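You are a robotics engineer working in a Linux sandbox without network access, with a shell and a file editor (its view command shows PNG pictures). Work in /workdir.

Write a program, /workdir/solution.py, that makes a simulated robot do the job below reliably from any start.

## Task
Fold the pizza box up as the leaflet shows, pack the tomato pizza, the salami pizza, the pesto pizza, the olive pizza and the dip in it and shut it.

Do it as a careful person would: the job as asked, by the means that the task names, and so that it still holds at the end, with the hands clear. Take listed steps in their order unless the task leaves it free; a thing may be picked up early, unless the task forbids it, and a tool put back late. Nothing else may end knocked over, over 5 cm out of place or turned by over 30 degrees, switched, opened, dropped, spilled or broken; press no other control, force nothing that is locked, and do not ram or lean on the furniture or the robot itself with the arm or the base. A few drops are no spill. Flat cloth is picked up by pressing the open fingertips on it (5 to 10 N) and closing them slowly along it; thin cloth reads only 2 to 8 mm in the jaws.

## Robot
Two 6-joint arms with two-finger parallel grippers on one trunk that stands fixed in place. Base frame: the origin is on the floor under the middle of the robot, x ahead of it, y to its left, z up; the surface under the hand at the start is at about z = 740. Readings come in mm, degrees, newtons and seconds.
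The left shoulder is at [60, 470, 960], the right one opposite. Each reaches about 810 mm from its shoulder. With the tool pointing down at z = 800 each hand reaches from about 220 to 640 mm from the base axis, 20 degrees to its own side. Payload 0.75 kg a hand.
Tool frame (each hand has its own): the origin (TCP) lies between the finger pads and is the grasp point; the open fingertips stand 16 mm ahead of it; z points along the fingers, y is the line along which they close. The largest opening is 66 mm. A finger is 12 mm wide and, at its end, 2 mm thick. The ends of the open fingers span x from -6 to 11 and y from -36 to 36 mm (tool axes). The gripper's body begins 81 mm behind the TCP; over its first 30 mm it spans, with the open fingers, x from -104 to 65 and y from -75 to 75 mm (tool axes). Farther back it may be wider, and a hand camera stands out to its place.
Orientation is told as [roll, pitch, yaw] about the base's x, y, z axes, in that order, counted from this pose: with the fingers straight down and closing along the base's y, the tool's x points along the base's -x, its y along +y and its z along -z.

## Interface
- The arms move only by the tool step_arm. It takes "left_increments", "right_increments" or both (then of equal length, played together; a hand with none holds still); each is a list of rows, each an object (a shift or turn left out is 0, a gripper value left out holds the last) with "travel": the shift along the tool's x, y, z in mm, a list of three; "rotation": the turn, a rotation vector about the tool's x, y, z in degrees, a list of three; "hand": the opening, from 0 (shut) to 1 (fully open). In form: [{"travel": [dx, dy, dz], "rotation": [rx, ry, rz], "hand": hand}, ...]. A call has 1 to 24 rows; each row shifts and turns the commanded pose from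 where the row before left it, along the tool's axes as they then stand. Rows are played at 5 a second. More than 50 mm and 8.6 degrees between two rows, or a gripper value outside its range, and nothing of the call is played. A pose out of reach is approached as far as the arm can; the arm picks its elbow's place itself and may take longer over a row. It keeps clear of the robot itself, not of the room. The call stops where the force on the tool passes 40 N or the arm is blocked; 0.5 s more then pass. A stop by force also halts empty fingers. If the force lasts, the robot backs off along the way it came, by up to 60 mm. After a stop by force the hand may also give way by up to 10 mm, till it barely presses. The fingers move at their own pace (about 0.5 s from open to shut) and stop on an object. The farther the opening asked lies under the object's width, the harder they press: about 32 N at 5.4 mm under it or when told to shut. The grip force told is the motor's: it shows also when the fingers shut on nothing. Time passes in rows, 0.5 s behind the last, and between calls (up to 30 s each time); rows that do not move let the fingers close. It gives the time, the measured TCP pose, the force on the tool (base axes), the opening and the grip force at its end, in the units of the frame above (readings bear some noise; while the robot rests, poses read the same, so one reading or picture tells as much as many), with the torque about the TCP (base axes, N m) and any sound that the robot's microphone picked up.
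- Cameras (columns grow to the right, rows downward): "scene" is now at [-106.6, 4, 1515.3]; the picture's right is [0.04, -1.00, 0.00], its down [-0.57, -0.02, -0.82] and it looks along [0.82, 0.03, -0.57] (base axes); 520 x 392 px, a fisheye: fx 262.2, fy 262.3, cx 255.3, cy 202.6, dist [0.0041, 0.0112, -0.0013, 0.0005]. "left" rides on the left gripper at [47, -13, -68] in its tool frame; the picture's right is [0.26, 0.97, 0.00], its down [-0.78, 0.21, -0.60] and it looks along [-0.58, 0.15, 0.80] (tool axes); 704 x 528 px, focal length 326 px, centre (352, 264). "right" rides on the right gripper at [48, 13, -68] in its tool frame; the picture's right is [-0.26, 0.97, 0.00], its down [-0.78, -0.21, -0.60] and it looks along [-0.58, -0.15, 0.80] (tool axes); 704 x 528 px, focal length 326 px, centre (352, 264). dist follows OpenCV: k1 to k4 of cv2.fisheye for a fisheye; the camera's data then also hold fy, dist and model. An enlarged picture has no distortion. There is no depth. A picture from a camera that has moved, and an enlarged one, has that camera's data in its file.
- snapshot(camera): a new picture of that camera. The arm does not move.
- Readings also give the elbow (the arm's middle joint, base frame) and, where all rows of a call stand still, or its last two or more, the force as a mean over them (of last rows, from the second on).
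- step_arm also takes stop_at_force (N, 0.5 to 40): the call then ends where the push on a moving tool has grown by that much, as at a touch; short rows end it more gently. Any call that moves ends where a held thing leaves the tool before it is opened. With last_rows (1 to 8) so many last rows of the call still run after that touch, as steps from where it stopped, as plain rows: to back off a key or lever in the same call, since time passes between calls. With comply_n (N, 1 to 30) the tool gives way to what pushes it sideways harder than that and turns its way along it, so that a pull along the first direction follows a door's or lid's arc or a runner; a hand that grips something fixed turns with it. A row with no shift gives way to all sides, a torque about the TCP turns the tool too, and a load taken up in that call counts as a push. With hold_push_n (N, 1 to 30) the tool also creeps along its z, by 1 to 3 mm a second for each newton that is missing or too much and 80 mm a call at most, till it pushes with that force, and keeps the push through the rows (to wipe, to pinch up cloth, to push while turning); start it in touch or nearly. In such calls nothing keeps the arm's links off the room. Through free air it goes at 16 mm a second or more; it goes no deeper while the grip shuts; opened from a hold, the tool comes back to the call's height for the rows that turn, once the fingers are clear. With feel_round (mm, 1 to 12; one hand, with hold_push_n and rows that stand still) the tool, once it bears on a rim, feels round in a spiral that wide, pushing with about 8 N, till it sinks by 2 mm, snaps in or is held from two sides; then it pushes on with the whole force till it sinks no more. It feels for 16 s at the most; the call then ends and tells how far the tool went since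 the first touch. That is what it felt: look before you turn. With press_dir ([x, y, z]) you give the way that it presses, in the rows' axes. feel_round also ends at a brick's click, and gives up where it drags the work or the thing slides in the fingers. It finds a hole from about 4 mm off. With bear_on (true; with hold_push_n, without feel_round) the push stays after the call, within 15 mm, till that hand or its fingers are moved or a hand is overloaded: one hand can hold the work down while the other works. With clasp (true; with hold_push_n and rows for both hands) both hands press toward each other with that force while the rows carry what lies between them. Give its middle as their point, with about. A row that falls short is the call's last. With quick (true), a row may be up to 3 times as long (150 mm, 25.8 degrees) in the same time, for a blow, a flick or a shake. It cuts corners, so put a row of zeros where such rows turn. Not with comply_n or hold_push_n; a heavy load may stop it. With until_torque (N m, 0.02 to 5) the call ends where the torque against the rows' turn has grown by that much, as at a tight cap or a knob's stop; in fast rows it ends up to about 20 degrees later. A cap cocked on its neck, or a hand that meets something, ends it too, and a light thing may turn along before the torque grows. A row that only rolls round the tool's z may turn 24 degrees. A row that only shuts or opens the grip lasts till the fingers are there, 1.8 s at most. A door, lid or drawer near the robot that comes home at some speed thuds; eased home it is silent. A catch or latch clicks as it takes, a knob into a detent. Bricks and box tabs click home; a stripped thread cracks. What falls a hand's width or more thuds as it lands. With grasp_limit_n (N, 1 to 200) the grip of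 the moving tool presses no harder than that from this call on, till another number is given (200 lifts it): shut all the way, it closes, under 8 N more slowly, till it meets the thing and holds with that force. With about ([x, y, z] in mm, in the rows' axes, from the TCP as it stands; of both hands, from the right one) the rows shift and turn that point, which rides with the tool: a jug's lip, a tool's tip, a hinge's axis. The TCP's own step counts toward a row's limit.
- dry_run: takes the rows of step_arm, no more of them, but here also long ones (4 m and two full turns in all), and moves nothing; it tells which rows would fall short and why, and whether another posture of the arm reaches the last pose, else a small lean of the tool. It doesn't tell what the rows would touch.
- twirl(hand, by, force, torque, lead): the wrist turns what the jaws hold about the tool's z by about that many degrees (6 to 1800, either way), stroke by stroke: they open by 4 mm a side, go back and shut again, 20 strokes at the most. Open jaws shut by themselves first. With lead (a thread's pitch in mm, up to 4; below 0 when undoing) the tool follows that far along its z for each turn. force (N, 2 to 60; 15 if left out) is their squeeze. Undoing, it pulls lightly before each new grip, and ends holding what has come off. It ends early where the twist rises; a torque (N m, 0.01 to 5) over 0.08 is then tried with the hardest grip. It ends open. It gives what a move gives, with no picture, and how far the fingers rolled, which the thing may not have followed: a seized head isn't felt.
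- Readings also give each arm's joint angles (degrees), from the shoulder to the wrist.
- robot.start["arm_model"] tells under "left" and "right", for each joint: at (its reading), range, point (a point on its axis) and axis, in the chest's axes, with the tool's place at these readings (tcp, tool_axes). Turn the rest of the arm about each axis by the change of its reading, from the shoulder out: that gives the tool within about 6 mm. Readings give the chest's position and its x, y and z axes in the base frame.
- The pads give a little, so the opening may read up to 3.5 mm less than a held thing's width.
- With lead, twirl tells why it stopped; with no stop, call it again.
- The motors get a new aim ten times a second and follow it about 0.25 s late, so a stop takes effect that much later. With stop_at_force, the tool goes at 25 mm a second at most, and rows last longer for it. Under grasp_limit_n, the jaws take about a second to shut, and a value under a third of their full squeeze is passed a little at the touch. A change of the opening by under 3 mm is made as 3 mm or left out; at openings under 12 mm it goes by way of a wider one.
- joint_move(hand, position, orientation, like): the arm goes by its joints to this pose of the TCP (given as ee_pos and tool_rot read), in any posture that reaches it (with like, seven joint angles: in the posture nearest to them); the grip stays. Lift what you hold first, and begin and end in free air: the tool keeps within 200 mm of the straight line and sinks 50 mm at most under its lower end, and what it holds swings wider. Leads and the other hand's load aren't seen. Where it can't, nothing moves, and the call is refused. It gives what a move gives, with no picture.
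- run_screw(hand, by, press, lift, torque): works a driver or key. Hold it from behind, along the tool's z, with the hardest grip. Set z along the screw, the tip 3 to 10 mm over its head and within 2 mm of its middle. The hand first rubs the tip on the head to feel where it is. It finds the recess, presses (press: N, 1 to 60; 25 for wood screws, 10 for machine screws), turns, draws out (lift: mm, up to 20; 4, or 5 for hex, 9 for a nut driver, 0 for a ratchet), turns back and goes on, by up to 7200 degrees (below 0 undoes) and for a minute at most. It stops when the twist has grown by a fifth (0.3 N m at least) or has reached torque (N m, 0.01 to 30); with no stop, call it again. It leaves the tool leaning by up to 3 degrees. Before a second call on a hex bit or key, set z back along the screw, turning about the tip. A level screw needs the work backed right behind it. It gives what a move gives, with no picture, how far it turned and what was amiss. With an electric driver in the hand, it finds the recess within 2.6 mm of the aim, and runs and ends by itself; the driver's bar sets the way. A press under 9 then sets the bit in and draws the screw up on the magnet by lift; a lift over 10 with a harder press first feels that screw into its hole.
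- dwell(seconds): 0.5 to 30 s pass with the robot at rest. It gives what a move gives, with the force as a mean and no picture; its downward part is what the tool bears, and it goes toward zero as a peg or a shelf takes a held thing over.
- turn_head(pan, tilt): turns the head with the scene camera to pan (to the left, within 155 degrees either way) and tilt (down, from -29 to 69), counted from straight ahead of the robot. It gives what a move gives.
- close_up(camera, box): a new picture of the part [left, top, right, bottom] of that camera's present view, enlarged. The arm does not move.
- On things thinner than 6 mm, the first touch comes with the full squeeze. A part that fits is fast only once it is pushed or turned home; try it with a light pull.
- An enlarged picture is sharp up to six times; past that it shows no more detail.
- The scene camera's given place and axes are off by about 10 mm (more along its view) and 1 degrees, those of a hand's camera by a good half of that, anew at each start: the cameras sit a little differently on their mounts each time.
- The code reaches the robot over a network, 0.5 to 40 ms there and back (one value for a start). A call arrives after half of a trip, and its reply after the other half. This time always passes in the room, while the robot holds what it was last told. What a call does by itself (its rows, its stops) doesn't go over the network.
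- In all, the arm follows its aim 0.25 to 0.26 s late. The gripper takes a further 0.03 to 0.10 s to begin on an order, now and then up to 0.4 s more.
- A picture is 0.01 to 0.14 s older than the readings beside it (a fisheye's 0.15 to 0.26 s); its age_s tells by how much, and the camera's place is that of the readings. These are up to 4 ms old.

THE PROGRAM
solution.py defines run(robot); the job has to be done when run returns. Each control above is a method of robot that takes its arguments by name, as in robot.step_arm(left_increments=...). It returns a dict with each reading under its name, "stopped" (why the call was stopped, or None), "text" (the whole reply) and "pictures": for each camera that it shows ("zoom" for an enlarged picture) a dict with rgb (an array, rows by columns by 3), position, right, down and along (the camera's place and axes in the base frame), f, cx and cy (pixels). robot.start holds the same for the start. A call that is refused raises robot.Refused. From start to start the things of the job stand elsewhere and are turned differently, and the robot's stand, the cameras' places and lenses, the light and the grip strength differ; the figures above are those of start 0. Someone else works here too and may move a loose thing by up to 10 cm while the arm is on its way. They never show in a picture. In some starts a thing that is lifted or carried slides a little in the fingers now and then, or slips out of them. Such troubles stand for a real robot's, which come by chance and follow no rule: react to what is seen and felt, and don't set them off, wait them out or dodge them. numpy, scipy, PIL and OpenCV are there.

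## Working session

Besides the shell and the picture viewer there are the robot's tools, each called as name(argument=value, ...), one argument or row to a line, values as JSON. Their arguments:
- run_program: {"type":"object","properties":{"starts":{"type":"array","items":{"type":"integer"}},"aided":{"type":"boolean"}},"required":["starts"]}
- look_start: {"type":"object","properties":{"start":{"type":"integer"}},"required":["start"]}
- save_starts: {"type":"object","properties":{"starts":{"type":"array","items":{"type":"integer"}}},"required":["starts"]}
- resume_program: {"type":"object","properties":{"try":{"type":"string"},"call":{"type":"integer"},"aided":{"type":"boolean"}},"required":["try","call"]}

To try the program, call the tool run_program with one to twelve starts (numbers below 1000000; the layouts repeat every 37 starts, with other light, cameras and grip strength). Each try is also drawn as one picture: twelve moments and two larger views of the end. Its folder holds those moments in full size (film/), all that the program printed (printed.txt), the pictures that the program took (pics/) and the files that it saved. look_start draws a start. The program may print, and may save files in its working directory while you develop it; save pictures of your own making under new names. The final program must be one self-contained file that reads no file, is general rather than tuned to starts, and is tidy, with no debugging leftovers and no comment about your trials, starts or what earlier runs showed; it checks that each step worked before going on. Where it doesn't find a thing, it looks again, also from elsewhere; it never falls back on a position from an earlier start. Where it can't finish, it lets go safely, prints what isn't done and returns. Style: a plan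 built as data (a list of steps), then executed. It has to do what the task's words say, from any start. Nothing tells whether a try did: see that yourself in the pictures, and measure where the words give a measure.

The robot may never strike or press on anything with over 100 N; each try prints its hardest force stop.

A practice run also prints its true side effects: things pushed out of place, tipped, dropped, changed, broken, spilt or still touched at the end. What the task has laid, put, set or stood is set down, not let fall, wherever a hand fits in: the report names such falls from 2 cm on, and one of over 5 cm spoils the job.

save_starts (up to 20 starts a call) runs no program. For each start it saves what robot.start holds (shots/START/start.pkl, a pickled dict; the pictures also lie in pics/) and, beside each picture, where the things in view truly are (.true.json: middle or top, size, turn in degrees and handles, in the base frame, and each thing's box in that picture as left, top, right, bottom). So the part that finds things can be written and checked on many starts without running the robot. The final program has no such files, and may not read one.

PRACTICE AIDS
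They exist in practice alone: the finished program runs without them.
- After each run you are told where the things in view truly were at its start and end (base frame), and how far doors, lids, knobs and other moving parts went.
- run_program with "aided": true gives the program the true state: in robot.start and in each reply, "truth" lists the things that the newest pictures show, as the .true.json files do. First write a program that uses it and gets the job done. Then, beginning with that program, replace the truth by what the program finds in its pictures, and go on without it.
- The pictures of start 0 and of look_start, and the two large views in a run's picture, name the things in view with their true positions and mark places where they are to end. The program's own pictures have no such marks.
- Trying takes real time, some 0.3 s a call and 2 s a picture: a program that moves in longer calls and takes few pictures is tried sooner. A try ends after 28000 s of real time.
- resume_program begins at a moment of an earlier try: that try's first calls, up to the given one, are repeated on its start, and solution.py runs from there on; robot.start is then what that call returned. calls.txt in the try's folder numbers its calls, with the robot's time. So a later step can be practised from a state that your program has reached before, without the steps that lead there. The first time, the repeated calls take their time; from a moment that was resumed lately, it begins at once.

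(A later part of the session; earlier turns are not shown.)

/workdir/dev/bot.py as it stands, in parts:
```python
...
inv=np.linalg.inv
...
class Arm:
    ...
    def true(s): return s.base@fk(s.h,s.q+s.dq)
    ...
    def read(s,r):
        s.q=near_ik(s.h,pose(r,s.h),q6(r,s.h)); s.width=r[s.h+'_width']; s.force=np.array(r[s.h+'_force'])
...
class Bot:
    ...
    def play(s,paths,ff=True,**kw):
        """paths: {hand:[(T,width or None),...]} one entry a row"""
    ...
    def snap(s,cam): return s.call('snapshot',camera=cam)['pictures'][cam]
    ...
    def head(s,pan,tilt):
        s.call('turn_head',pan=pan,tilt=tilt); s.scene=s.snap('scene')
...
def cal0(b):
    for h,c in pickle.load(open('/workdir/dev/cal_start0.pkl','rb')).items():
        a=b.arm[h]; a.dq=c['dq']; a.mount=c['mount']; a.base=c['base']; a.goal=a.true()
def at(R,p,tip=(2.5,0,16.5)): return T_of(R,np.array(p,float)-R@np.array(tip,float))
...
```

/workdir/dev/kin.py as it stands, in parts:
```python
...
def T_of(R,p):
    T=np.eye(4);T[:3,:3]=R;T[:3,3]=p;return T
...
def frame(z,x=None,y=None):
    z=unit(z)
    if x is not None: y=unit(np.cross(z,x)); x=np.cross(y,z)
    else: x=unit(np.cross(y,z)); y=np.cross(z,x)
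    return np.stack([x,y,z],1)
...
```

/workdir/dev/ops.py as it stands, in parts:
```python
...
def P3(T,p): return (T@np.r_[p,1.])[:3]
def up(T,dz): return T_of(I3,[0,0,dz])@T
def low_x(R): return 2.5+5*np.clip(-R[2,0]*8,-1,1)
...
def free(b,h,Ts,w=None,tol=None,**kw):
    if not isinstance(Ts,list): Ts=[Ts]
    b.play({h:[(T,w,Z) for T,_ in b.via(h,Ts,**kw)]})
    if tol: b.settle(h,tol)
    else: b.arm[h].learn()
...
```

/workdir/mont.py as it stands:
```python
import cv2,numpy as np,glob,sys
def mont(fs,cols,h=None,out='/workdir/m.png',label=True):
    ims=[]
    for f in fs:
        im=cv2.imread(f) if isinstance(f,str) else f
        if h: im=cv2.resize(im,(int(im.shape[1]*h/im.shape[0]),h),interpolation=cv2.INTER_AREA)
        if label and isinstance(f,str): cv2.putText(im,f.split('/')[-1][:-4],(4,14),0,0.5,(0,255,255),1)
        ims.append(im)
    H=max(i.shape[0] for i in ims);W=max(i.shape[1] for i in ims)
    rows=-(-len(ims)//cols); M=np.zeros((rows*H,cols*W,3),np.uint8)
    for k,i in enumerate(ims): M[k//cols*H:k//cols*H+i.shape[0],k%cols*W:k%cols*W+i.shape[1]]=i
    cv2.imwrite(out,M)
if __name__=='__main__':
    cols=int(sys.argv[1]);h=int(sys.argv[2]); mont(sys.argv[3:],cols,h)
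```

```bash
cd /workdir; cat dev/kin.py dev/geom.py dev/vis0.py; cat last.sh
```

```text
import numpy as np
from scipy.spatial.transform import Rotation as Rot
R0=np.diag([-1.,1,-1])
SIDE={'left':-1,'right':1}
def rot_of(rpy): return Rot.from_euler('xyz',rpy,degrees=True).as_matrix()@R0
def rpy_of(R): return Rot.from_matrix(R@R0.T).as_euler('xyz',degrees=True)
def Rz(a):
    c,s=np.cos(np.radians(a)),np.sin(np.radians(a)); return np.array([[c,-s,0],[s,c,0],[0,0,1]])
def Ry(a):
    c,s=np.cos(np.radians(a)),np.sin(np.radians(a)); return np.array([[c,0,s],[0,1,0],[-s,0,c]])
def Rx(a):
    c,s=np.cos(np.radians(a)),np.sin(np.radians(a)); return np.array([[1,0,0],[0,c,-s],[0,s,c]])
def unit(v): v=np.array(v,float); return v/np.linalg.norm(v)
def T_of(R,p):
    T=np.eye(4);T[:3,:3]=R;T[:3,3]=p;return T
def fk(h,q,full=False):
    s=SIDE[h]; sh=np.array([60,-470.*s,960])
    A=Rz(s*q[0]); B=A@Ry(q[1]); el=sh+B@[60,0,300]
    C=B@Ry(q[2]); wr=el+C@[0,0,300]
    D=C@Rz(s*q[3]); E=D@Ry(q[4]); F=E@Rz(s*q[5]); p=wr+F@[0,0,200]
    if full: return T_of(F,p),np.array([sh,sh,el,wr,wr,wr]),np.array([[0,0,s],A[:,1],A[:,1],s*C[:,2],D[:,1],s*E[:,2]])
    return T_of(F,p)
LIM=np.array([[-175,175],[-104,70],[2,178],[-175,175],[-105,126],[-175,175]])
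def ik(h,T,flip=False):
    s=SIDE[h]; w=T[:3,3]-200*T[:3,2]-[60,-470.*s,960]
    az=np.degrees(np.arctan2(w[1],w[0])); r=np.hypot(w[0],w[1]); d=np.hypot(r,w[2]); L=np.hypot(60,300)
    c=(d*d-L*L-9e4)/(600*L)
    if abs(c)>1: return None
    b=np.arccos(c); up=np.degrees(np.arctan2(r,w[2])-np.arctan2(300*np.sin(b),L+300*np.cos(b)))
    q2=up-11.31; q4=np.degrees(b)+11.31
    M=(Rz(az)@Ry(q2+q4)).T@T[:3,:3]
    g=-1 if flip else 1
    q6=g*np.degrees(np.arccos(np.clip(M[2,2],-1,1))); q5=np.degrees(np.arctan2(g*M[1,2],g*M[0,2])); q7=np.degrees(np.arctan2(g*M[2,1],-g*M[2,0]))
    return np.array([s*az,q2,q4,s*q5,q6,s*q7])
def margin(h,T):
    q=ik(h,T)
    if q is None: return -99
    return min((q-LIM[:,0]).min(),(LIM[:,1]-q).min(),q[2]-20)
def frame(z,x=None,y=None):
    z=unit(z)
    if x is not None: y=unit(np.cross(z,x)); x=np.cross(y,z)
    else: x=unit(np.cross(y,z)); y=np.cross(z,x)
    return np.stack([x,y,z],1)
def q6(r,h): return np.delete(np.array(r[h+'_joint angles'],float),2)
def pose(r,h): return T_of(rot_of(r[h+'_tool_rot']),r[h+'_ee_pos'])
def interp(A,B,t):
    rv=Rot.from_matrix(A[:3,:3].T@B[:3,:3]).as_rotvec()
    return T_of(A[:3,:3]@Rot.from_rotvec(rv*t).as_matrix(),A[:3,3]+(B[:3,3]-A[:3,3])*t)
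def dist(A,B):
    return np.linalg.norm(A[:3,3]-B[:3,3]),np.degrees(np.linalg.norm(Rot.from_matrix(A[:3,:3].T@B[:3,:3]).as_rotvec()))
def row(A,B):
    D=np.linalg.inv(A)@B
    return {'travel':[float(v) for v in D[:3,3]],'rotation':[float(v) for v in Rot.from_matrix(D[:3,:3]).as_rotvec(degrees=True)]}
from kin import *
from scipy.spatial import ConvexHull
import itertools,functools
def box(x,y,z): return np.array(list(itertools.product(x,y,z)),float)
def fill(V,step=7):
    H=ConvexHull(V); P=[V]
    for s in H.simplices:
        a,b,c=V[s]; n=int(max(np.linalg.norm(a-b),np.linalg.norm(a-c),np.linalg.norm(c-b))/step)+1
        P.append(np.array([a+(b-a)*i/n+(c-a)*j/n for i in range(n+1) for j in range(n+1-i)]))
    P=np.vstack(P); _,i=np.unique(np.round(P/(step*0.6)),axis=0,return_index=True)
    return np.unique(np.round(H.equations,5),axis=0),np.vstack([V,P[i]])
@functools.lru_cache(None)
def hand(h,w):
    parts={}
    for s in (1,-1):
        V=np.vstack([box((-2.5,7.5),(0,1.5),(16.5,)),box((-19,21),(3.5,21),(-30,))]); V[:,1]=s*(V[:,1]+w/2); parts['tip+' if s>0 else 'tip-']=fill(V,3.5)
        V=np.vstack([box((-19,21),(3.5,21),(-30,)),box((-28,28),(4,26.5),(-48,-75))]); V[:,1]=s*(V[:,1]+w/2); parts['fin+' if s>0 else 'fin-']=fill(V)
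    m=SIDE[h]
    parts['rail']=fill(box((-22,22),(-76,76),(-100,-75)),10)
    parts['cam']=fill(np.vstack([box((43,65),(3*m,26*m),(-94,-70)),box((20,),(-5,15*m),(-115,-100))]),10)
    parts['dummy']=fill(np.vstack([box((-118,-65),(-21,21),(-140,-97)),box((-104,-30),(-21,21),(-125,-90))]),12)
    parts['motor']=fill(box((-33,33),(-33,33),(-235,-100)),14)
    return parts
def sdf(E,P): return (P@E[:,:3].T+E[:,3]).max(1)
def xf(T,P): return P@T[:3,:3].T+T[:3,3]
def placed(parts,T):
    return {k:(np.c_[E[:,:3]@T[:3,:3].T,E[:,3]-(E[:,:3]@T[:3,:3].T)@T[:3,3]],xf(T,P)) for k,(E,P) in parts.items()}
def gaps(A,B,lim=30):
    out={}
    for a,(Ea,Pa) in A.items():
        for b,(Eb,Pb) in B.items():
            if (Pa.min(0)-Pb.max(0)).max()>lim or (Pb.min(0)-Pa.max(0)).max()>lim: continue
            d=min(sdf(Eb,Pa).min(),sdf(Ea,Pb).min())
            if d<lim: out[a+'/'+b]=round(float(d),1)
    return dict(sorted(out.items(),key=lambda x:x[1]))
LINK=fill(box((-32,32),(-32,32),(0,300)),20)
def arm_parts(h,T,w):
    P=placed(hand(h,round(w)),T); q=ik(h,T)
    if q is not None:
        _,J,A=fk(h,q,True); P.update(placed({'fore':LINK},T_of(frame(J[3]-J[2],y=A[2]),J[2])))
    return P
def turn(p,axis,deg):
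    R=Rot.from_rotvec(unit(axis)*deg,degrees=True).as_matrix(); p=np.array(p,float); return T_of(R,p-R@p)
def slab(pts): return fill(np.array([(u,v,z) for u,v in pts for z in (0,3)],float),6)
def sym(pts): return pts+[(-u,v) for u,v in pts]
PAN={'base':(None,None,None,slab(sym([(86.5,-91.7),(86.5,91.5)]))),
 'fw':('base',(0,-91.7,1.5),(-1,0,0),slab(sym([(88,-91.7),(88,-141.8)]))),
 'wt':('fw',(0,-141.8,1.5),(-1,0,0),slab(sym([(84,-141.8),(84,-148.4)]))),
 'iw':('wt',(0,-148.4,1.5),(-1,0,0),slab(sym([(84,-148.4),(81,-196.4),(65,-199.4)]))),
 'bw':('base',(0,91.5,1.5),(1,0,0),slab(sym([(86,91.5),(86,141.5)]))),
 'lid':('bw',(0,141.5,1.5),(1,0,0),slab(sym([(82,141.5),(82,314.8)]))),
 'flap':('lid',(0,314.8,1.5),(1,0,0),slab(sym([(77,314.8),(65,356.3)])))}
for n,s in (('r',1),('l',-1)):
    m=lambda pts:slab([(s*u,v) for u,v in pts])
    PAN[n+'s']=('base',(s*86.5,0,1.5),(0,-s,0),m([(86.5,-90),(86.5,90),(136.5,-90),(136.5,90)]))
    PAN[n+'fe']=(n+'s',(0,-88.3,1.5),(-1,0,0),m([(89.6,-88.3),(134.4,-88.3),(134.4,-129),(124,-148),(89.6,-148)]))
    PAN[n+'be']=(n+'s',(0,88.3,1.5),(1,0,0),m([(89.6,88.3),(134.4,88.3),(134.4,128),(124,146),(89.6,146)]))
    PAN[n+'lw']=('lid',(s*82.1,0,1.5),(0,-s,0),m([(82,150),(98,157),(110,169),(119,183),(123.8,195),(123.8,292.5),(82,308.5)]))
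def panelT(name,ang):
    par,p,ax,_=PAN[name]
    return np.eye(4) if par is None else panelT(par,ang)@turn(p,ax,ang.get(name,0))
def blank(B,ang):
    out={}
    for n in PAN: out.update(placed({n:PAN[n][3]},B@panelT(n,ang)))
    return out
TABLE={'table':(np.array([[0,0,1,-740.]]),box((-1000,2000),(-2000,2000),(740,700))),'deck':fill(box((-100,174),(-560,560),(700,836)),40)}
def report(poses,B=None,ang={},lim=12):
    """poses {h:(T,w)}"""
    P={h:arm_parts(h,T,w) for h,(T,w) in poses.items()}; out=[]
    for h,(T,w) in poses.items():
        g=gaps(P[h],{**TABLE,**(blank(B,ang) if B is not None else {})},lim)
        out.append(f"{h[0]}: m{margin(h,T):.0f} "+' '.join(f'{k}={v}' for k,v in list(g.items())[:6]))
    if len(P)==2: out.append('hh: '+' '.join(f'{k}={v}' for k,v in list(gaps(P['left'],P['right'],40).items())[:2]))
    return ' | '.join(out)
def render(poses,B,ang,views=((0,90),(0,0),(90,0),(35,30)),size=420,span=560,centre=None):
    import cv2
    parts=[(v[1],(190,190,190)) for v in blank(B,ang).values()]
    for h,(T,w) in poses.items(): parts+=[(v[1],(200,120,60) if h=='left' else (60,120,200)) for v in arm_parts(h,T,w).values()]
    c=(B@[0,30,70,1])[:3] if centre is None else centre; ims=[]
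    for az,el in views:
        R=Rz(az)@Ry(el); im=np.full((size,size,3),255,np.uint8)
        for P,col in sorted(parts,key=lambda p:-((p[0].mean(0)-c)@R)[0]):
            q=(P-c)@R; xy=(size/2-q[:,1:]*size/span).astype(np.int32); H=cv2.convexHull(xy)
            ov=im.copy(); cv2.fillConvexPoly(ov,H,col); im=cv2.addWeighted(ov,0.7,im,0.3,0); cv2.polylines(im,[H],True,(0,0,0),1)
        ims.append(im)
    return np.hstack(ims)
import numpy as np,cv2
from kin import *
from scipy.optimize import least_squares
HALF=[(64.5,356.5),(76.5,316),(81.5,315),(81.5,308.5),(122.5,292.5),(122.5,195),(116,183),(107,169),(97,158.5),(88,152.5),(81.5,150.5),(81.5,146.3),(89.6,146.3),(123,146.3),(132.7,127),(132.7,90),(135,90),(135,-90),(132.7,-90),(132.7,-129),(123,-148.5),(89.6,-148.5),(88,-142.5),(84.5,-142.5),(81.5,-197),(66,-197),(64,-200.3),(32,-200.3),(30,-197)]
OUT=np.array(HALF+[(-u,v) for u,v in HALF[::-1]],float)
def samples(step=4):
    P=[];N=[];I=[]
    for i in range(len(OUT)):
        a,b=OUT[i],OUT[(i+1)%len(OUT)];L=np.linalg.norm(b-a)
        if L<9: continue
        d=(b-a)/L
        for t in np.linspace(3,L-3,int(L/step)):
            P.append(a+d*t);N.append([-d[1],d[0]]);I.append(i)
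    return np.array(P),np.array(N),np.array(I)
SP,SN,SI=samples()
def camT(p): return T_of(np.array([p['right'],p['down'],p['along']]).T,p['position'])
def ortho(T):
    T=T.copy();T[:3,:3]=Rot.from_matrix(T[:3,:3]).as_matrix();return T
def proj(p,Tc,P):
    q=(P-Tc[:3,3])@Tc[:3,:3]; z=np.maximum(q[...,2],1)
    return np.stack([p['cx']+p['f']*q[...,0]/z,p['cy']+p['f']*q[...,1]/z],-1)
def samp(im,xy):
    return cv2.remap(im,(xy[...,0]-.5).astype(np.float32),(xy[...,1]-.5).astype(np.float32),cv2.INTER_LINEAR,borderValue=np.nan)
def dT(x): return T_of(Rot.from_rotvec(x[:3]/100).as_matrix(),x[3:6])
def edges(p,Tc,rad,z=2.8):
    im=cv2.GaussianBlur(p['rgb'].astype(np.float32),(0,0),0.7)
    P=np.c_[SP,np.full(len(SP),z)]; Q=np.c_[SP+np.c_[SN[:,1],-SN[:,0]],np.full(len(SP),z)]
    a=proj(p,Tc,P); t=proj(p,Tc,Q)-a; t/=np.linalg.norm(t,axis=1,keepdims=True)+1e-9; n=np.c_[-t[:,1],t[:,0]]
    o=proj(p,Tc,np.c_[SP+SN,P[:,2]])-a; n*=np.sign((o*n).sum(1))[:,None]
    s=np.arange(-rad-6,rad+6.1,0.5)
    v=samp(im,a[:,None]+n[:,None]*s[None,:,None])
    B=v[...,2]; w=(v[...,0]-B)/(v.sum(-1)+10); L=v.mean(-1)
    k=np.arange(12,len(s)-12)
    win=(w[:,k-5]+w[:,k-9])/2; wout=(w[:,k+7]+w[:,k+11])/2
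    g=(B[:,k-1]-B[:,k+1])/(B[:,k-5]+10)
    sc=np.nan_to_num(g*(wout-win>0.08)*(L[:,k-5]>55)*(L[:,k+9]>35)*(win<0.12))
    j=sc.argmax(1); r=np.arange(len(j)); best=sc[r,j]
    g=np.nan_to_num(g);jm=np.clip(j,1,len(k)-2); d=(g[r,jm-1]-g[r,jm+1])/(2*(g[r,jm-1]-2*g[r,jm]+g[r,jm+1])-1e-9)
    off=s[k][j]+0.5*np.clip(d,-1,1)
    ok=(best>0.06)&(((P-Tc[:3,3])@Tc[:3,2])>20)
    return P[ok],(a+n*off[:,None])[ok],n[ok],np.nonzero(ok)[0]
def fit(p,Tc):
    for rad in (40,25,15,8,4,3):
        P,m,n,i=edges(p,Tc,rad)
        if len(P)<20: return Tc,None
        f=lambda x:np.r_[((proj(p,Tc@dT(x),P)-m)*n).sum(1),x*0.01*rad/3]
        r=least_squares(f,np.zeros(6),loss='cauchy',f_scale=rad/6)
        Tc=Tc@dT(r.x)
    return Tc,(P,m,n,i,r.fun[:-6])
def draw(p,Tc,e=None):
    im=p['rgb'][...,::-1].copy()
    for q in proj(p,Tc,np.c_[SP,np.full(len(SP),2.8)]):
        if abs(q).max()<3000: cv2.circle(im,(int(q[0]),int(q[1])),1,(0,0,255),-1)
    if e:
        for q in e[1]: cv2.circle(im,(int(q[0]),int(q[1])),1,(0,255,0),-1)
    return im
#!/bin/bash
# last.sh N cols h : montage of last N pictures of the newest run
d=$(ls -d /workdir/runs/* | sort | tail -1)
python3 /workdir/mont.py ${2:-3} ${3:-400} $(ls $d/pics/*.png | tail -n ${1:-6})
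```

View /workdir/start0/pics/000_scene.png

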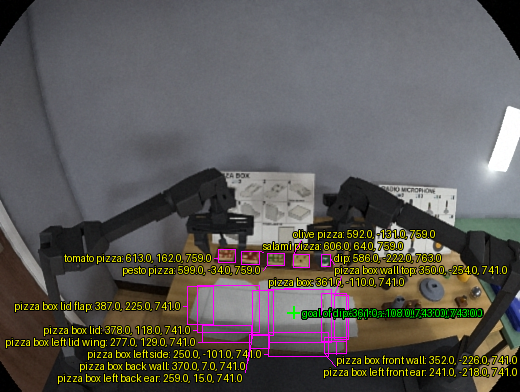

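```bash
cd /workdir; ls runs; ls runs/026_start0 runs/026_start0/pics; cat runs/026_start0/printed.txt; cat runs/026_start0/calls.txt | cut -c1-200; ls ck; ls shots/0 shots/0/pics; cat shots/0/pics/*scene*.true.json | head -c 5000
```

```text
002_start0
003_start0
004_start0
005_start0
006_start0
007_start0
008_start0
009_start0
009_start1
010_start0
011_start0
012_start0
013_start0
014_start0
015_start0
016_start0
017_start0
018_start0
019_start0
020_start0
021_start0
022_start0
023_start0
024_start0
025_start0
026_start0
runs/026_start0:
calls.txt
film
film.png
pics
printed.txt
solution.py

runs/026_start0/pics:
000_left.json
000_left.png
000_right.json
000_right.png
000_scene.json
000_scene.png
002_scene.json
002_scene.png
004_right.json
004_right.png
010_right.json
010_right.png
016_right.json
016_right.png
019_zoom.json
019_zoom.png
10 touch r:e[ 1.3 -1.   0.5] F[ 4.8  2.1 -0.9] w66.0  box[361.0, -110.0, 742.0]-4 t0
11 bite g8.7 r:e[-2.8 -1.6  1.7] F[ 6.8  2.8 16.2] w56.0 rs=1 box[359.0, -109.0, 741.0]-5 t0
12 lift g8.8 r:e[-3.3 -2.1  0.4] F[ 6.9  4.2 14.6] w54.5 rs=14 box[357.0, -110.0, 741.0]-5 t0
a 4.5 A [-10.6  -3.9   3. ]
13 stroke1 g0.1 r:e[-4.8 -1.6 -1.5] F[-0.6  2.4 22.7] w45.0  box[354.0, -111.0, 742.0]-5 t0
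15 wait  box[354.0, -111.0, 742.0]-5 t0
CHECKPOINT a 15
1 1.3 s turn_head
2 1.3 s snapshot
3 3.8 s step_arm
4 3.9 s snapshot
5 6.8 s step_arm
6 8.1 s step_arm
7 8.8 s step_arm
8 9.6 s step_arm
9 9.6 s snapshot
10 10.9 s step_arm
11 12.5 s step_arm
12 14.3 s step_arm
13 16.4 s step_arm
14 16.5 s snapshot
15 27.0 s dwell
16 27.0 s close_up
a.pkl
drag.pkl
shots/0:
pics
start.pkl

shots/0/pics:
000_left.json
000_left.png
000_left.true.json
000_right.json
000_right.png
000_right.true.json
000_scene.json
000_scene.png
000_scene.true.json
{"time_s": 0.0, "things": [{"name": "pizza box", "centre": [361.0, -110.0, 741.0], "size": [173.0, 183.0, 3.0], "yaw": -4.0, "tilt": 0, "foot_top_z": [740.0, 743.0], "box": [268, 289, 331, 342]}, {"name": "tomato pizza", "centre": [613.0, 162.0, 759.0], "size": [64.0, 52.0, 19.0], "yaw": -91.0, "tilt": 0, "foot_top_z": [750.0, 769.0], "box": [218, 249, 235, 262]}, {"name": "pizza box inside", "top": [361.0, -108.0, 743.0], "size": [146.0, 146.0], "yaw": -4.0}, {"name": "salami pizza", "centre": [606.0, 64.0, 759.0], "size": [64.0, 52.0, 19.0], "yaw": -96.0, "tilt": 0, "foot_top_z": [750.0, 769.0], "box": [241, 251, 259, 264]}, {"name": "pesto pizza", "centre": [599.0, -34.0, 759.0], "size": [64.0, 52.0, 19.0], "yaw": -92.0, "tilt": 0, "foot_top_z": [750.0, 769.0], "box": [267, 253, 284, 265]}, {"name": "olive pizza", "centre": [592.0, -131.0, 759.0], "size": [64.0, 52.0, 19.0], "yaw": -97.0, "tilt": 0, "foot_top_z": [750.0, 769.0], "box": [293, 254, 309, 267]}, {"name": "dip", "centre": [586.0, -222.0, 763.0], "size": [46.0, 46.0, 27.0], "yaw": -94.0, "tilt": 0, "foot_top_z": [750.0, 777.0], "box": [321, 254, 330, 266]}, {"name": "pizza box lid", "centre": [378.0, 118.0, 741.0], "moves": "turns", "axis": [1.0, -0.08, 0.0], "pivot": [372.0, 31.0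, 741.0], "now": 0.0, "shut_open": [90.0, 0.0], "box": [197, 285, 259, 332]}, {"name": "pizza box left lid wing", "centre": [277.0, 129.0, 741.0], "handles": [[264.0, 141.0, 741.0]], "moves": "turns", "axis": [0.08, 1.0, 0.0], "pivot": [297.0, 124.0, 741.0], "now": 0.0, "shut_open": [90.0, 0.0], "box": [202, 325, 251, 342]}, {"name": "pizza box front wall", "centre": [352.0, -226.0, 741.0], "moves": "turns", "axis": [-1.0, 0.08, 0.0], "pivot": [354.0, -201.0, 741.0], "now": -0.0, "shut_open": [90.0, 0.0], "box": [321, 293, 346, 341]}, {"name": "pizza box left side", "centre": [250.0, -101.0, 741.0], "moves": "turns", "axis": [0.08, 1.0, 0.0], "pivot": [275.0, -103.0, 741.0], "now": 0.0, "shut_open": [90.0, 0.0], "box": [268, 332, 328, 356]}, {"name": "pizza box back wall", "centre": [370.0, 7.0, 741.0], "moves": "turns", "axis": [1.0, -0.08, 0.0], "pivot": [368.0, -18.0, 741.0], "now": -0.0, "shut_open": [90.0, 0.0], "box": [252, 290, 273, 335]}, {"name": "pizza box left front ear", "centre": [241.0, -218.0, 741.0], "handles": [[249.0, -242.0, 741.0]], "moves": "turns", "axis": [-1.0, 0.08, 0.0], "pivot": [243.0, -189.0, 741.0], "now": -0.0, "shut_open": [90.0, 0.0], "box": [324, 337, 346, 353]}, {"name": "pizza box wall top", "centre": [350.0, -254.0, 741.0], "moves": "turns", "axis": [-1.0, 0.08, 0.0], "pivot": [350.0, -251.0, 741.0], "now": -0.0, "shut_open": [90.0, 0.0], "box": [334, 295, 348, 339]}, {"name": "pizza box left back ear", "centre": [259.0, 15.0, 741.0], "handles": [[270.0, 35.0, 741.0]], "moves": "turns", "axis": [1.0, -0.08, 0.0], "pivot": [256.0, -13.0, 741.0], "now": 0.0, "shut_open": [90.0, 0.0], "box": [249, 334, 269, 348]}, {"name": "pizza box lid flap", "centre": [387.0, 225.0, 741.0], "handles": [[388.0, 238.0, 741.0]], "moves": "turns", "axis":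 [1.0, -0.08, 0.0], "pivot": [385.0, 204.0, 741.0], "now": 0.0, "shut_open": [90.0, 0.0], "box": [187, 286, 213, 324]}]}
```

View /workdir/runs/026_start0/film.png

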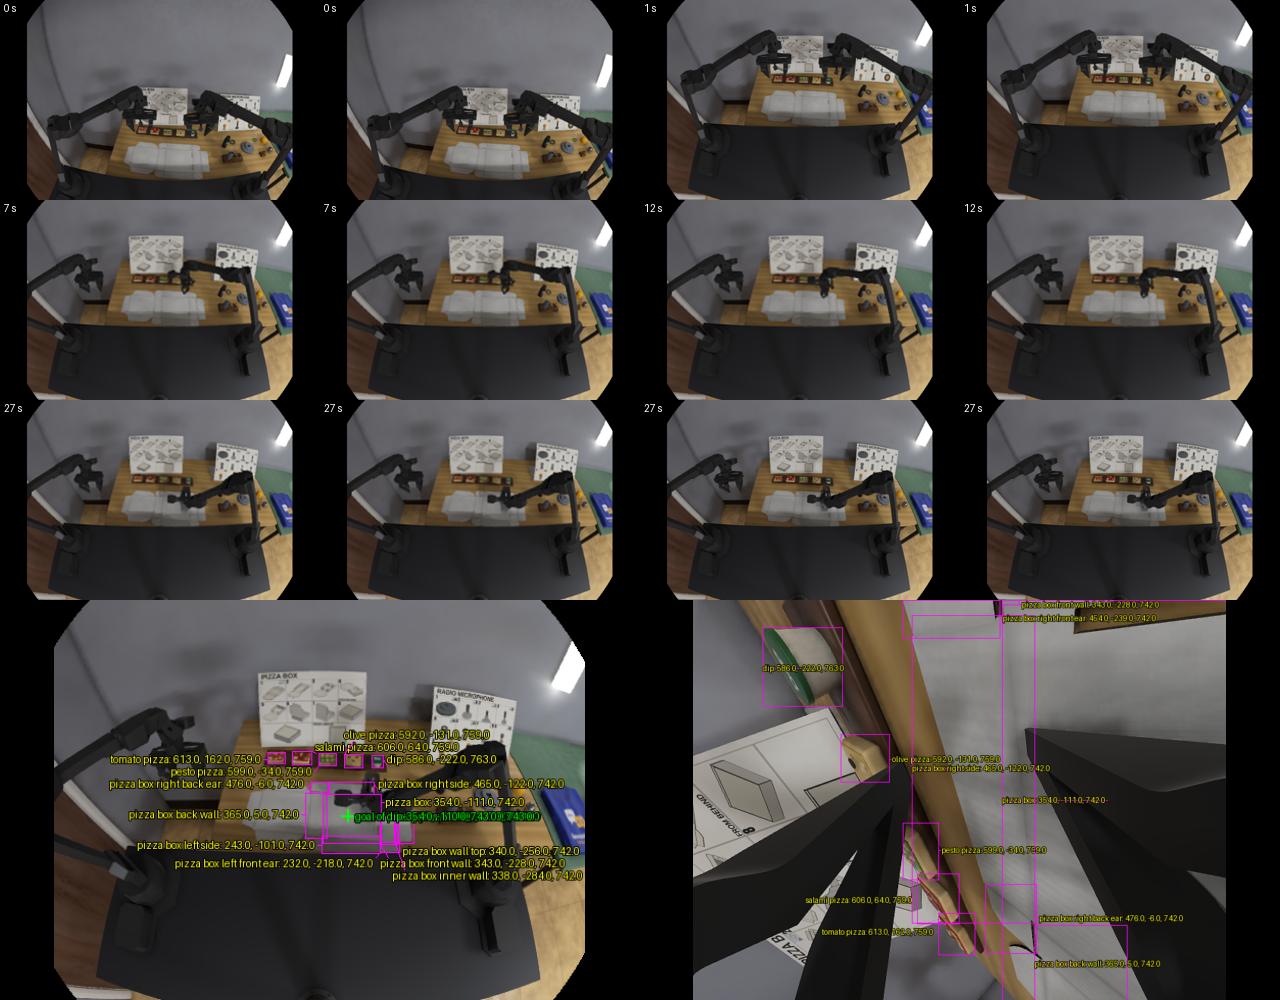

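```bash
cd /workdir; cat mont.py; ls pics runs/002_start0/pics runs/003_start0/pics | head -80
```

```text
import cv2,numpy as np,glob,sys
def mont(fs,cols,h=None,out='/workdir/m.png',label=True):
    ims=[]
    for f in fs:
        im=cv2.imread(f) if isinstance(f,str) else f
        if h: im=cv2.resize(im,(int(im.shape[1]*h/im.shape[0]),h),interpolation=cv2.INTER_AREA)
        if label and isinstance(f,str): cv2.putText(im,f.split('/')[-1][:-4],(4,14),0,0.5,(0,255,255),1)
        ims.append(im)
    H=max(i.shape[0] for i in ims);W=max(i.shape[1] for i in ims)
    rows=-(-len(ims)//cols); M=np.zeros((rows*H,cols*W,3),np.uint8)
    for k,i in enumerate(ims): M[k//cols*H:k//cols*H+i.shape[0],k%cols*W:k%cols*W+i.shape[1]]=i
    cv2.imwrite(out,M)
if __name__=='__main__':
    cols=int(sys.argv[1]);h=int(sys.argv[2]); mont(sys.argv[3:],cols,h)
pics:

runs/002_start0/pics:
000_left.json
000_left.png
000_right.json
000_right.png
000_scene.json
000_scene.png
002_zoom.json
002_zoom.png
003_zoom.json
003_zoom.png
004_zoom.json
004_zoom.png

runs/003_start0/pics:
000_left.json
000_left.png
000_right.json
000_right.png
000_scene.json
000_scene.png
003_scene.json
003_scene.png
004_zoom.json
004_zoom.png
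005_zoom.json
005_zoom.png
006_zoom.json
006_zoom.png
```

```bash
cd /workdir; python3 mont.py 2 520 runs/003_start0/pics/004_zoom.png runs/003_start0/pics/005_zoom.png runs/003_start0/pics/006_zoom.png runs/002_start0/pics/002_zoom.png
```

```text
(no output)
```

View /workdir/m.png

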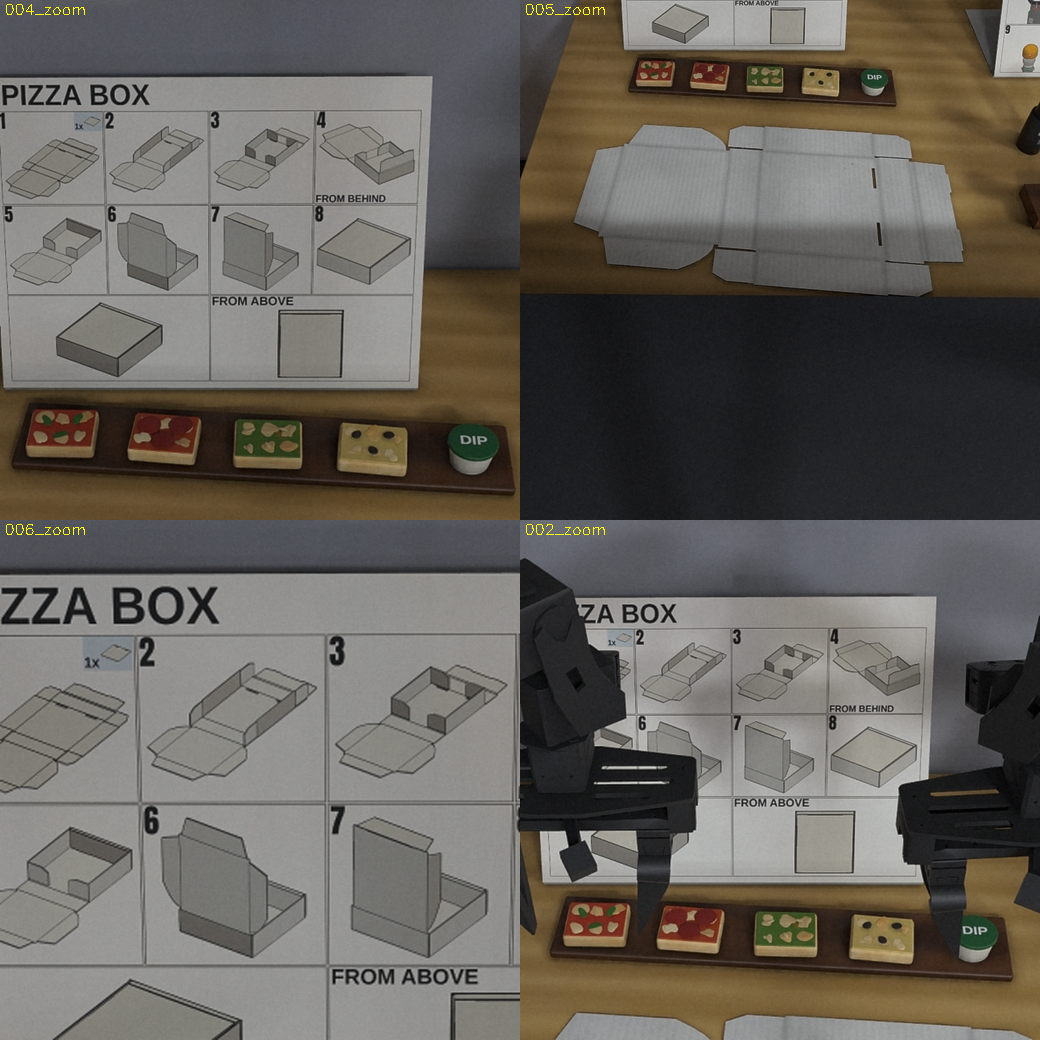

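```bash
cd /workdir; cat > solution.py <<'EOF'
import sys
sys.path.insert(0,'/workdir/dev')
from ops import *
def trial(b,h,H,L,ys,be=0,press=18,sq=9,bpress=0,phis=(0,3,6,10,14,18,22,26,30,34)):
    rot=lambda phi:Ry(-phi)@Rx(be)@frame([0,0,-1],y=[ys,0,0])
    byB=lambda t,w,x,z:H@at(rot(-t),[L+x,0,z],(low_x(rot(-t)),ys*w/2,16.5))
    arm=b.arm[h]; w0=min(L+16,65); w1=L+4; t0=np.degrees(np.arcsin(6/w0)); t1=np.degrees(np.arcsin(2.5/w1))
    def log(tag):
        T=inv(H)@arm.true(); w=arm.width
        A=P3(T,[2.5,-ys*w/2,16.5]); Bp=P3(T,[2.5,ys*w/2,16.5])
        print(b.n,tag,'A',A,'B',Bp,'F',arm.force,'w',w,'g',b.r[h+'_grasp_force'],'rs',b.truth['right side']['now'],b.truth['pizza box']['centre'][:2])
    free(b,h,byB(t0,w0,4,45),w0); free(b,h,byB(t0,w0,4,5),tol=1,step=12)
    b.snap(h)
    b.play({h:[(byB(t0,w0,x,z),None,[0,0,-f]) for x,z,f in((4,2,0),(4,0.5,1),(1,0.5,1.5),(-2,0.5,1.5))]},grasp_limit_n=sq); log('touch')
    n=4; mix=lambda p,q,i:p+(q-p)*i/n
    b.play({h:[(byB(t0,w0,-1,0),None,[0,0,-press*.6])]}); log('press')
    for i in range(1,n+1):
        b.play({h:[(byB(mix(t0,t1,i),mix(w0,w1,i),0,0),mix(w0,w1,i),[0,0,-press])]}); log('bite')
    w=arm.width; T0=arm.true(); A=P3(inv(H)@T0,[low_x(T0),-ys*w/2,16.5]); A[2]=3; F=[0,0,-press]
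    byA=lambda phi,w:H@at(rot(phi),A,(low_x(rot(phi)),-ys*w/2,16.5))
    for p in phis:
        b.play({h:[(byA(p,w),w-6,F)]}); log(f'roll{p}')
        if b.r[h+'_grasp_force']<2: break
    b.snap(h)
    b.play({h:[(up(byA(p,w),2),None,Z)]}); b.play({h:[(up(byA(p,w),20),66,Z)]})
def run(robot):
    b=Bot(robot); cal0(b); b.verbose=False
    b.head(0,55)
    free(b,'left',T_of(R0,[300,330,1000])); b.snap('right')
    B=T_of(Rz(-4.34),[361.1,-109.6,740])
    trial(b,'right',B@T_of(I3,[86.5,-50,0]),50,-1)
EOF
```

```text
(no output)
```

run_program(
  starts=[0],
  aided=true,
)

```text
start 0: the program ran to its end; ended at 25 s after 28 calls; force stops 0; side effects: none; picture: runs/027_start0/film.png
truly, at the start (base frame, mm): pizza box middle [361.0, -110.0, 741.0], turned -4.0 degrees; tomato pizza middle [613.0, 162.0, 759.0], turned -91.0 degrees; pizza box inside top [361.0, -108.0, 743.0], turned -4.0 degrees; salami pizza middle [606.0, 64.0, 759.0], turned -96.0 degrees; pesto pizza middle [599.0, -34.0, 759.0], turned -92.0 degrees; olive pizza middle [592.0, -131.0, 759.0], turned -97.0 degrees; dip middle [586.0, -222.0, 763.0], turned -94.0 degrees; pizza box lid middle [378.0, 118.0, 741.0], turned to 0.0 degrees (shut 90.0, open 0.0); pizza box left lid wing middle [277.0, 129.0, 741.0], turned to 0.0 degrees (shut 90.0, open 0.0); pizza box front wall middle [352.0, -226.0, 741.0], turned to -0.0 degrees (shut 90.0, open 0.0); pizza box left side middle [250.0, -101.0, 741.0], turned to 0.0 degrees (shut 90.0, open 0.0); pizza box back wall middle [370.0, 7.0, 741.0], turned to -0.0 degrees (shut 90.0, open 0.0); pizza box left front ear middle [241.0, -218.0, 741.0], turned to -0.0 degrees (shut 90.0, open 0.0); pizza box wall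 top middle [350.0, -254.0, 741.0], turned to -0.0 degrees (shut 90.0, open 0.0); pizza box left back ear middle [259.0, 15.0, 741.0], turned to 0.0 degrees (shut 90.0, open 0.0); pizza box lid flap middle [387.0, 225.0, 741.0], turned to 0.0 degrees (shut 90.0, open 0.0)
truly, at the end (base frame, mm): pizza box middle [356.0, -110.0, 742.0], turned -6.0 degrees; tomato pizza middle [613.0, 162.0, 759.0], turned -91.0 degrees; pizza box inside top [357.0, -108.0, 743.0], turned -6.0 degrees; salami pizza middle [606.0, 64.0, 759.0], turned -96.0 degrees; pesto pizza middle [599.0, -34.0, 759.0], turned -92.0 degrees; olive pizza middle [592.0, -131.0, 759.0], turned -97.0 degrees; dip middle [586.0, -222.0, 763.0], turned -94.0 degrees; pizza box right side middle [467.0, -121.0, 747.0], turned to 13.0 degrees (shut 90.0, open 0.0); pizza box right front ear middle [455.0, -238.0, 747.0], turned to 0.0 degrees (shut 90.0, open 0.0); pizza box front wall middle [345.0, -226.0, 742.0], turned to 0.0 degrees (shut 90.0, open 0.0); pizza box wall top middle [342.0, -254.0, 742.0], turned to 0.0 degrees (shut 90.0, open 0.0); pizza box inner wall middle [339.0, -282.0, 742.0], turned to -0.0 degrees (shut 90.0, open 0.0); pizza box right back ear middle [478.0, -5.0, 747.0], turned to 0.0 degrees (shut 90.0, open 0.0); pizza box back wall middle [368.0, 6.0, 742.0], turned to -0.0 degrees (shut 90.0, open 0.0); serving board middle [607.0, -28.0, 745.0], turned -94.0 degrees; pizza box left side middle [245.0, -99.0, 742.0], turned to 0.0 degrees (shut 90.0, open 0.0)
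truly, parts that move: pizza box lid turns from 90 (shut) to 0 (open) degrees: 0 at the start, 0 to 0 on the way, 0 at the end; pizza box left lid wing turns from 90 (shut) to 0 (open) degrees: 0 at the start, 0 to 0 on the way, 0 at the end; pizza box front wall turns from 90 (shut) to 0 (open) degrees: -0 at the start, -0 to -0 on the way, 0 at the end; pizza box left side turns from 90 (shut) to 0 (open) degrees: 0 at the start, 0 to 0 on the way, 0 at the end; pizza box back wall turns from 90 (shut) to 0 (open) degrees: -0 at the start, -0 to -0 on the way, -0 at the end; pizza box left front ear turns from 90 (shut) to 0 (open) degrees: -0 at the start, -0 to -0 on the way, -0 at the end; pizza box wall top turns from 90 (shut) to 0 (open) degrees: -0 at the start, -0 to -0 on the way, 0 at the end; pizza box left back ear turns from 90 (shut) to 0 (open) degrees: 0 at the start, 0 to 0 on the way, 0 at the end
10 touch A [-15.7  -1.    6.9] B [50.1 -1.3  1.1] F [ 5.5  2.1 -0.3] w 66.0 g 0.2 rs 0.0 [361.0, -110.0]
11 press A [-15.7  -1.6   6.7] B [50.  -1.5  0.9] F [ 2.2  0.6 15.1] w 66.0 g 0.1 rs -0.0 [361.0, -110.0]
12 bite A [-12.3  -2.2   4.8] B [50.  -1.9  0.2] F [ 2.8  2.1 31.5] w 62.5 g 0.1 rs -0.0 [361.0, -110.0]
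13 bite A [-10.3  -2.1   4.2] B [49.7 -1.6  0.5] F [ 8.8  4.9 12.8] w 60.1 g 1.6 rs -0.0 [361.0, -110.0]
14 bite A [-8.2 -2.3  3.5] B [49.3 -1.8  0.4] F [ 7.8  4.5 13.5] w 57.6 g 1.1 rs -0.0 [360.0, -110.0]
15 bite A [-7.5 -2.7  3.2] B [48.4 -2.2  0.5] F [ 7.3  4.3 14.9] w 56.0 g 4.3 rs 0.0 [360.0, -110.0]
16 roll0 A [-9.2 -4.3  3.7] B [45.5 -4.4  3.6] F [ 8.1  6.1 13.1] w 54.7 g 5.5 rs 3.1 [358.0, -110.0]
17 roll3 A [-9.2 -4.8  3.7] B [45.2 -4.9  6.2] F [ 8.   5.2 14.6] w 54.5 g 8.4 rs 6.1 [358.0, -110.0]
18 roll6 A [-9.2 -4.6  3.6] B [44.8 -4.7  8.9] F [ 8.8  5.1 13. ] w 54.3 g 8.6 rs 9.5 [358.0, -110.0]
19 roll10 A [-9.8 -5.2  3.6] B [43.2 -5.4 12.6] F [ 7.2  4.4 15.9] w 53.8 g 7.2 rs 13.5 [357.0, -110.0]
20 roll14 A [-9.9 -5.2  3.9] B [42.1 -5.4 16.5] F [ 6.   5.1 15.8] w 53.6 g 6.3 rs 17.9 [357.0, -110.0]
21 roll18 A [-10.   -5.6   4. ] B [40.9 -5.8 20. ] F [ 6.4  4.8 14.9] w 53.3 g 4.8 rs 22.1 [357.0, -110.0]
22 roll22 A [-10.3  -5.5   3.8] B [38.9 -5.6 23.4] F [ 6.9  5.3 16.4] w 52.9 g 8.6 rs 26.7 [357.0, -110.0]
23 roll26 A [-10.3  -5.5   3.8] B [37.2 -5.6 26.4] F [ 5.4  4.3 14.4] w 52.6 g 6.6 rs 30.8 [357.0, -110.0]
24 roll30 A [-10.3  -5.5   4.1] B [35.4 -5.5 29.6] F [ 4.9  5.3 15.3] w 52.3 g 5.8 rs 35.0 [357.0, -110.0]
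25 roll34 A [-10.6  -5.6   4.2] B [30.4 -5.8 31.2] F [ 3.   3.6 10. ] w 49.1 g 0.1 rs 13.0 [357.0, -110.0]
```

```bash
cd /workdir; python3 - <<'EOF'
s=open('solution.py').read()
s=s.replace("b.play({h:[(byA(p,w),w-6,F)]}); log(f'roll{p}')","b.play({h:[(byA(q,w),0,F) for q in p]}); log(f'roll{p}'); p=p[-1]")
s=s.replace("phis=(0,3,6,10,14,18,22,26,30,34)","phis=((0,3,6,10),(15,20,25),(30,35,40),(45,50))")
s=s.replace("50,-1)\n","50,-1,sq=16,press=20)\n")
s=s.replace("    b.play({h:[(up(byA(p,w),2),None,Z)]});","    b.play({h:[(byA(q,w),None,F) for q in (45,40,35,30,25)]}); log('back'); p=25\n    b.play({h:[(up(byA(p,w),2),None,Z)]});")
open('solution.py','w').write(s)
EOF
```

```text
(no output)
```

run_program(
  starts=[0],
  aided=true,
)

```text
start 0: the program ran to its end; ended at 24 s after 23 calls; force stops 0; side effects: none; picture: runs/028_start0/film.png
truly, at the start (base frame, mm): pizza box middle [361.0, -110.0, 741.0], turned -4.0 degrees; tomato pizza middle [613.0, 162.0, 759.0], turned -91.0 degrees; pizza box inside top [361.0, -108.0, 743.0], turned -4.0 degrees; salami pizza middle [606.0, 64.0, 759.0], turned -96.0 degrees; pesto pizza middle [599.0, -34.0, 759.0], turned -92.0 degrees; olive pizza middle [592.0, -131.0, 759.0], turned -97.0 degrees; dip middle [586.0, -222.0, 763.0], turned -94.0 degrees; pizza box lid middle [378.0, 118.0, 741.0], turned to 0.0 degrees (shut 90.0, open 0.0); pizza box left lid wing middle [277.0, 129.0, 741.0], turned to 0.0 degrees (shut 90.0, open 0.0); pizza box front wall middle [352.0, -226.0, 741.0], turned to -0.0 degrees (shut 90.0, open 0.0); pizza box left side middle [250.0, -101.0, 741.0], turned to 0.0 degrees (shut 90.0, open 0.0); pizza box back wall middle [370.0, 7.0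, 741.0], turned to -0.0 degrees (shut 90.0, open 0.0); pizza box left front ear middle [241.0, -218.0, 741.0], turned to -0.0 degrees (shut 90.0, open 0.0); pizza box wall top middle [350.0, -254.0, 741.0], turned to -0.0 degrees (shut 90.0, open 0.0); pizza box left back ear middle [259.0, 15.0, 741.0], turned to 0.0 degrees (shut 90.0, open 0.0); pizza box lid flap middle [387.0, 225.0, 741.0], turned to 0.0 degrees (shut 90.0, open 0.0)
truly, at the end (base frame, mm): pizza box middle [365.0, -115.0, 742.0], turned -5.0 degrees; tomato pizza middle [613.0, 162.0, 759.0], turned -91.0 degrees; pizza box inside top [365.0, -113.0, 743.0], turned -5.0 degrees; salami pizza middle [606.0, 64.0, 759.0], turned -96.0 degrees; pesto pizza middle [599.0, -34.0, 759.0], turned -92.0 degrees; olive pizza middle [592.0, -131.0, 759.0], turned -97.0 degrees; dip middle [586.0, -222.0, 763.0], turned -94.0 degrees; pizza box right side middle [476.0, -125.0, 742.0], turned to 2.2 degrees (shut 90.0, open 0.0); pizza box right front ear middle [465.0, -242.0, 742.0], turned to 0.1 degrees (shut 90.0, open 0.0); pizza box front wall middle [354.0, -231.0, 742.0], turned to 0.2 degrees (shut 90.0, open 0.0); pizza box wall top middle [351.0, -259.0, 742.0], turned to -0.0 degrees (shut 90.0, open 0.0); pizza box right back ear middle [486.0, -9.0, 742.0], turned to 0.1 degrees (shut 90.0, open 0.0); pizza box inner wall middle [349.0, -287.0, 742.0], turned to -0.0 degrees (shut 90.0, open 0.0); pizza box back wall middle [375.0, 2.0, 742.0], turned to -0.0 degrees (shut 90.0, open 0.0); serving board middle [607.0, -28.0, 745.0], turned -94.0 degrees; pizza box left side middle [253.0, -104.0, 742.0], turned to 0.0 degrees (shut 90.0, open 0.0)
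truly, parts that move: pizza box lid turns from 90 (shut) to 0 (open) degrees: 0 at the start, 0 to 0 on the way, 0 at the end; pizza box left lid wing turns from 90 (shut) to 0 (open) degrees: 0 at the start, 0 to 0 on the way, 0 at the end; pizza box front wall turns from 90 (shut) to 0 (open) degrees: -0 at the start, -0 to 0.2 on the way, 0.2 at the end; pizza box left side turns from 90 (shut) to 0 (open) degrees: 0 at the start, 0 to 0 on the way, 0 at the end; pizza box back wall turns from 90 (shut) to 0 (open) degrees: -0 at the start, -0 to 0.1 on the way, -0 at the end; pizza box left front ear turns from 90 (shut) to 0 (open) degrees: -0 at the start, -0 to -0 on the way, 0 at the end; pizza box wall top turns from 90 (shut) to 0 (open) degrees: -0 at the start, -0 to -0 on the way, -0 at the end; pizza box left back ear turns from 90 (shut) to 0 (open) degrees: 0 at the start, 0 to 0 on the way, 0 at the end
12 touch A [-16.3   0.2   7. ] B [49.4  0.3  1. ] F [ 5.8  3.6 -0.8] w 66.0 g 0.1 rs -0.0 [361.0, -110.0]
13 press A [-16.8  -0.1   6.6] B [49.   0.1  0.7] F [ 2.1  1.4 15.7] w 66.0 g 0.1 rs -0.0 [360.0, -109.0]
14 bite A [-12.8  -0.9   5.2] B [48.8 -0.4  0.4] F [ 2.3  3.  31.6] w 61.8 g 0.1 rs -0.0 [360.0, -109.0]
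15 bite A [-10.2  -0.5   4.3] B [48.7  0.   0.5] F [ 6.2  5.5 14.7] w 59.0 g 1.1 rs -0.0 [360.0, -109.0]
16 bite A [-8.  -0.8  3.8] B [48.3 -0.2  0.7] F [ 7.3  6.2 15.3] w 56.4 g 0.9 rs -0.0 [359.0, -109.0]
17 bite A [-6.7 -0.9  3.6] B [47.9 -0.4  0.9] F [ 8.5  5.8 16.6] w 54.6 g 4.2 rs 0.2 [359.0, -109.0]
18 roll(0, 3, 6, 10) A [-6.9 -2.8  3.8] B [41.8 -2.9 12. ] F [ 9.2  5.8 15.4] w 49.4 g 14.9 rs 12.5 [356.0, -109.0]
19 roll(15, 20, 25) A [ 0.1 -6.   4.4] B [13.6 -5.9 10.3] F [0.9 3.3 5.9] w 14.8 g 0.1 rs 1.8 [359.0, -112.0]
21 back A [ 5.8 -9.1  3.5] B [ 5.8 -9.1  3.5] F [-11.1  -5.2  24.5] w 0.0 g 25.3 rs 0.5 [363.0, -114.0]
```

```bash
cd /workdir; python3 - <<'EOF'
s=open('solution.py').read()
s=s.replace("sq=16,press=20","sq=12,press=28")
s=s.replace("b.play({h:[(byB(mix(t0,t1,i),mix(w0,w1,i),0,0),mix(w0,w1,i),[0,0,-press])]})","b.play({h:[(byB(mix(t0,t1,i),mix(w0,w1,i),0,0),mix(w0,w1,i),[0,0,-press*(0.3+0.7*i/n)])]})")
s=s.replace("[0,0,-press*.6]","[0,0,-press*.3]")
s=s.replace("(byA(q,w),0,F)","(byA(q,w),w-10,F)")
open('solution.py','w').write(s)
EOF
```

```text
(no output)
```

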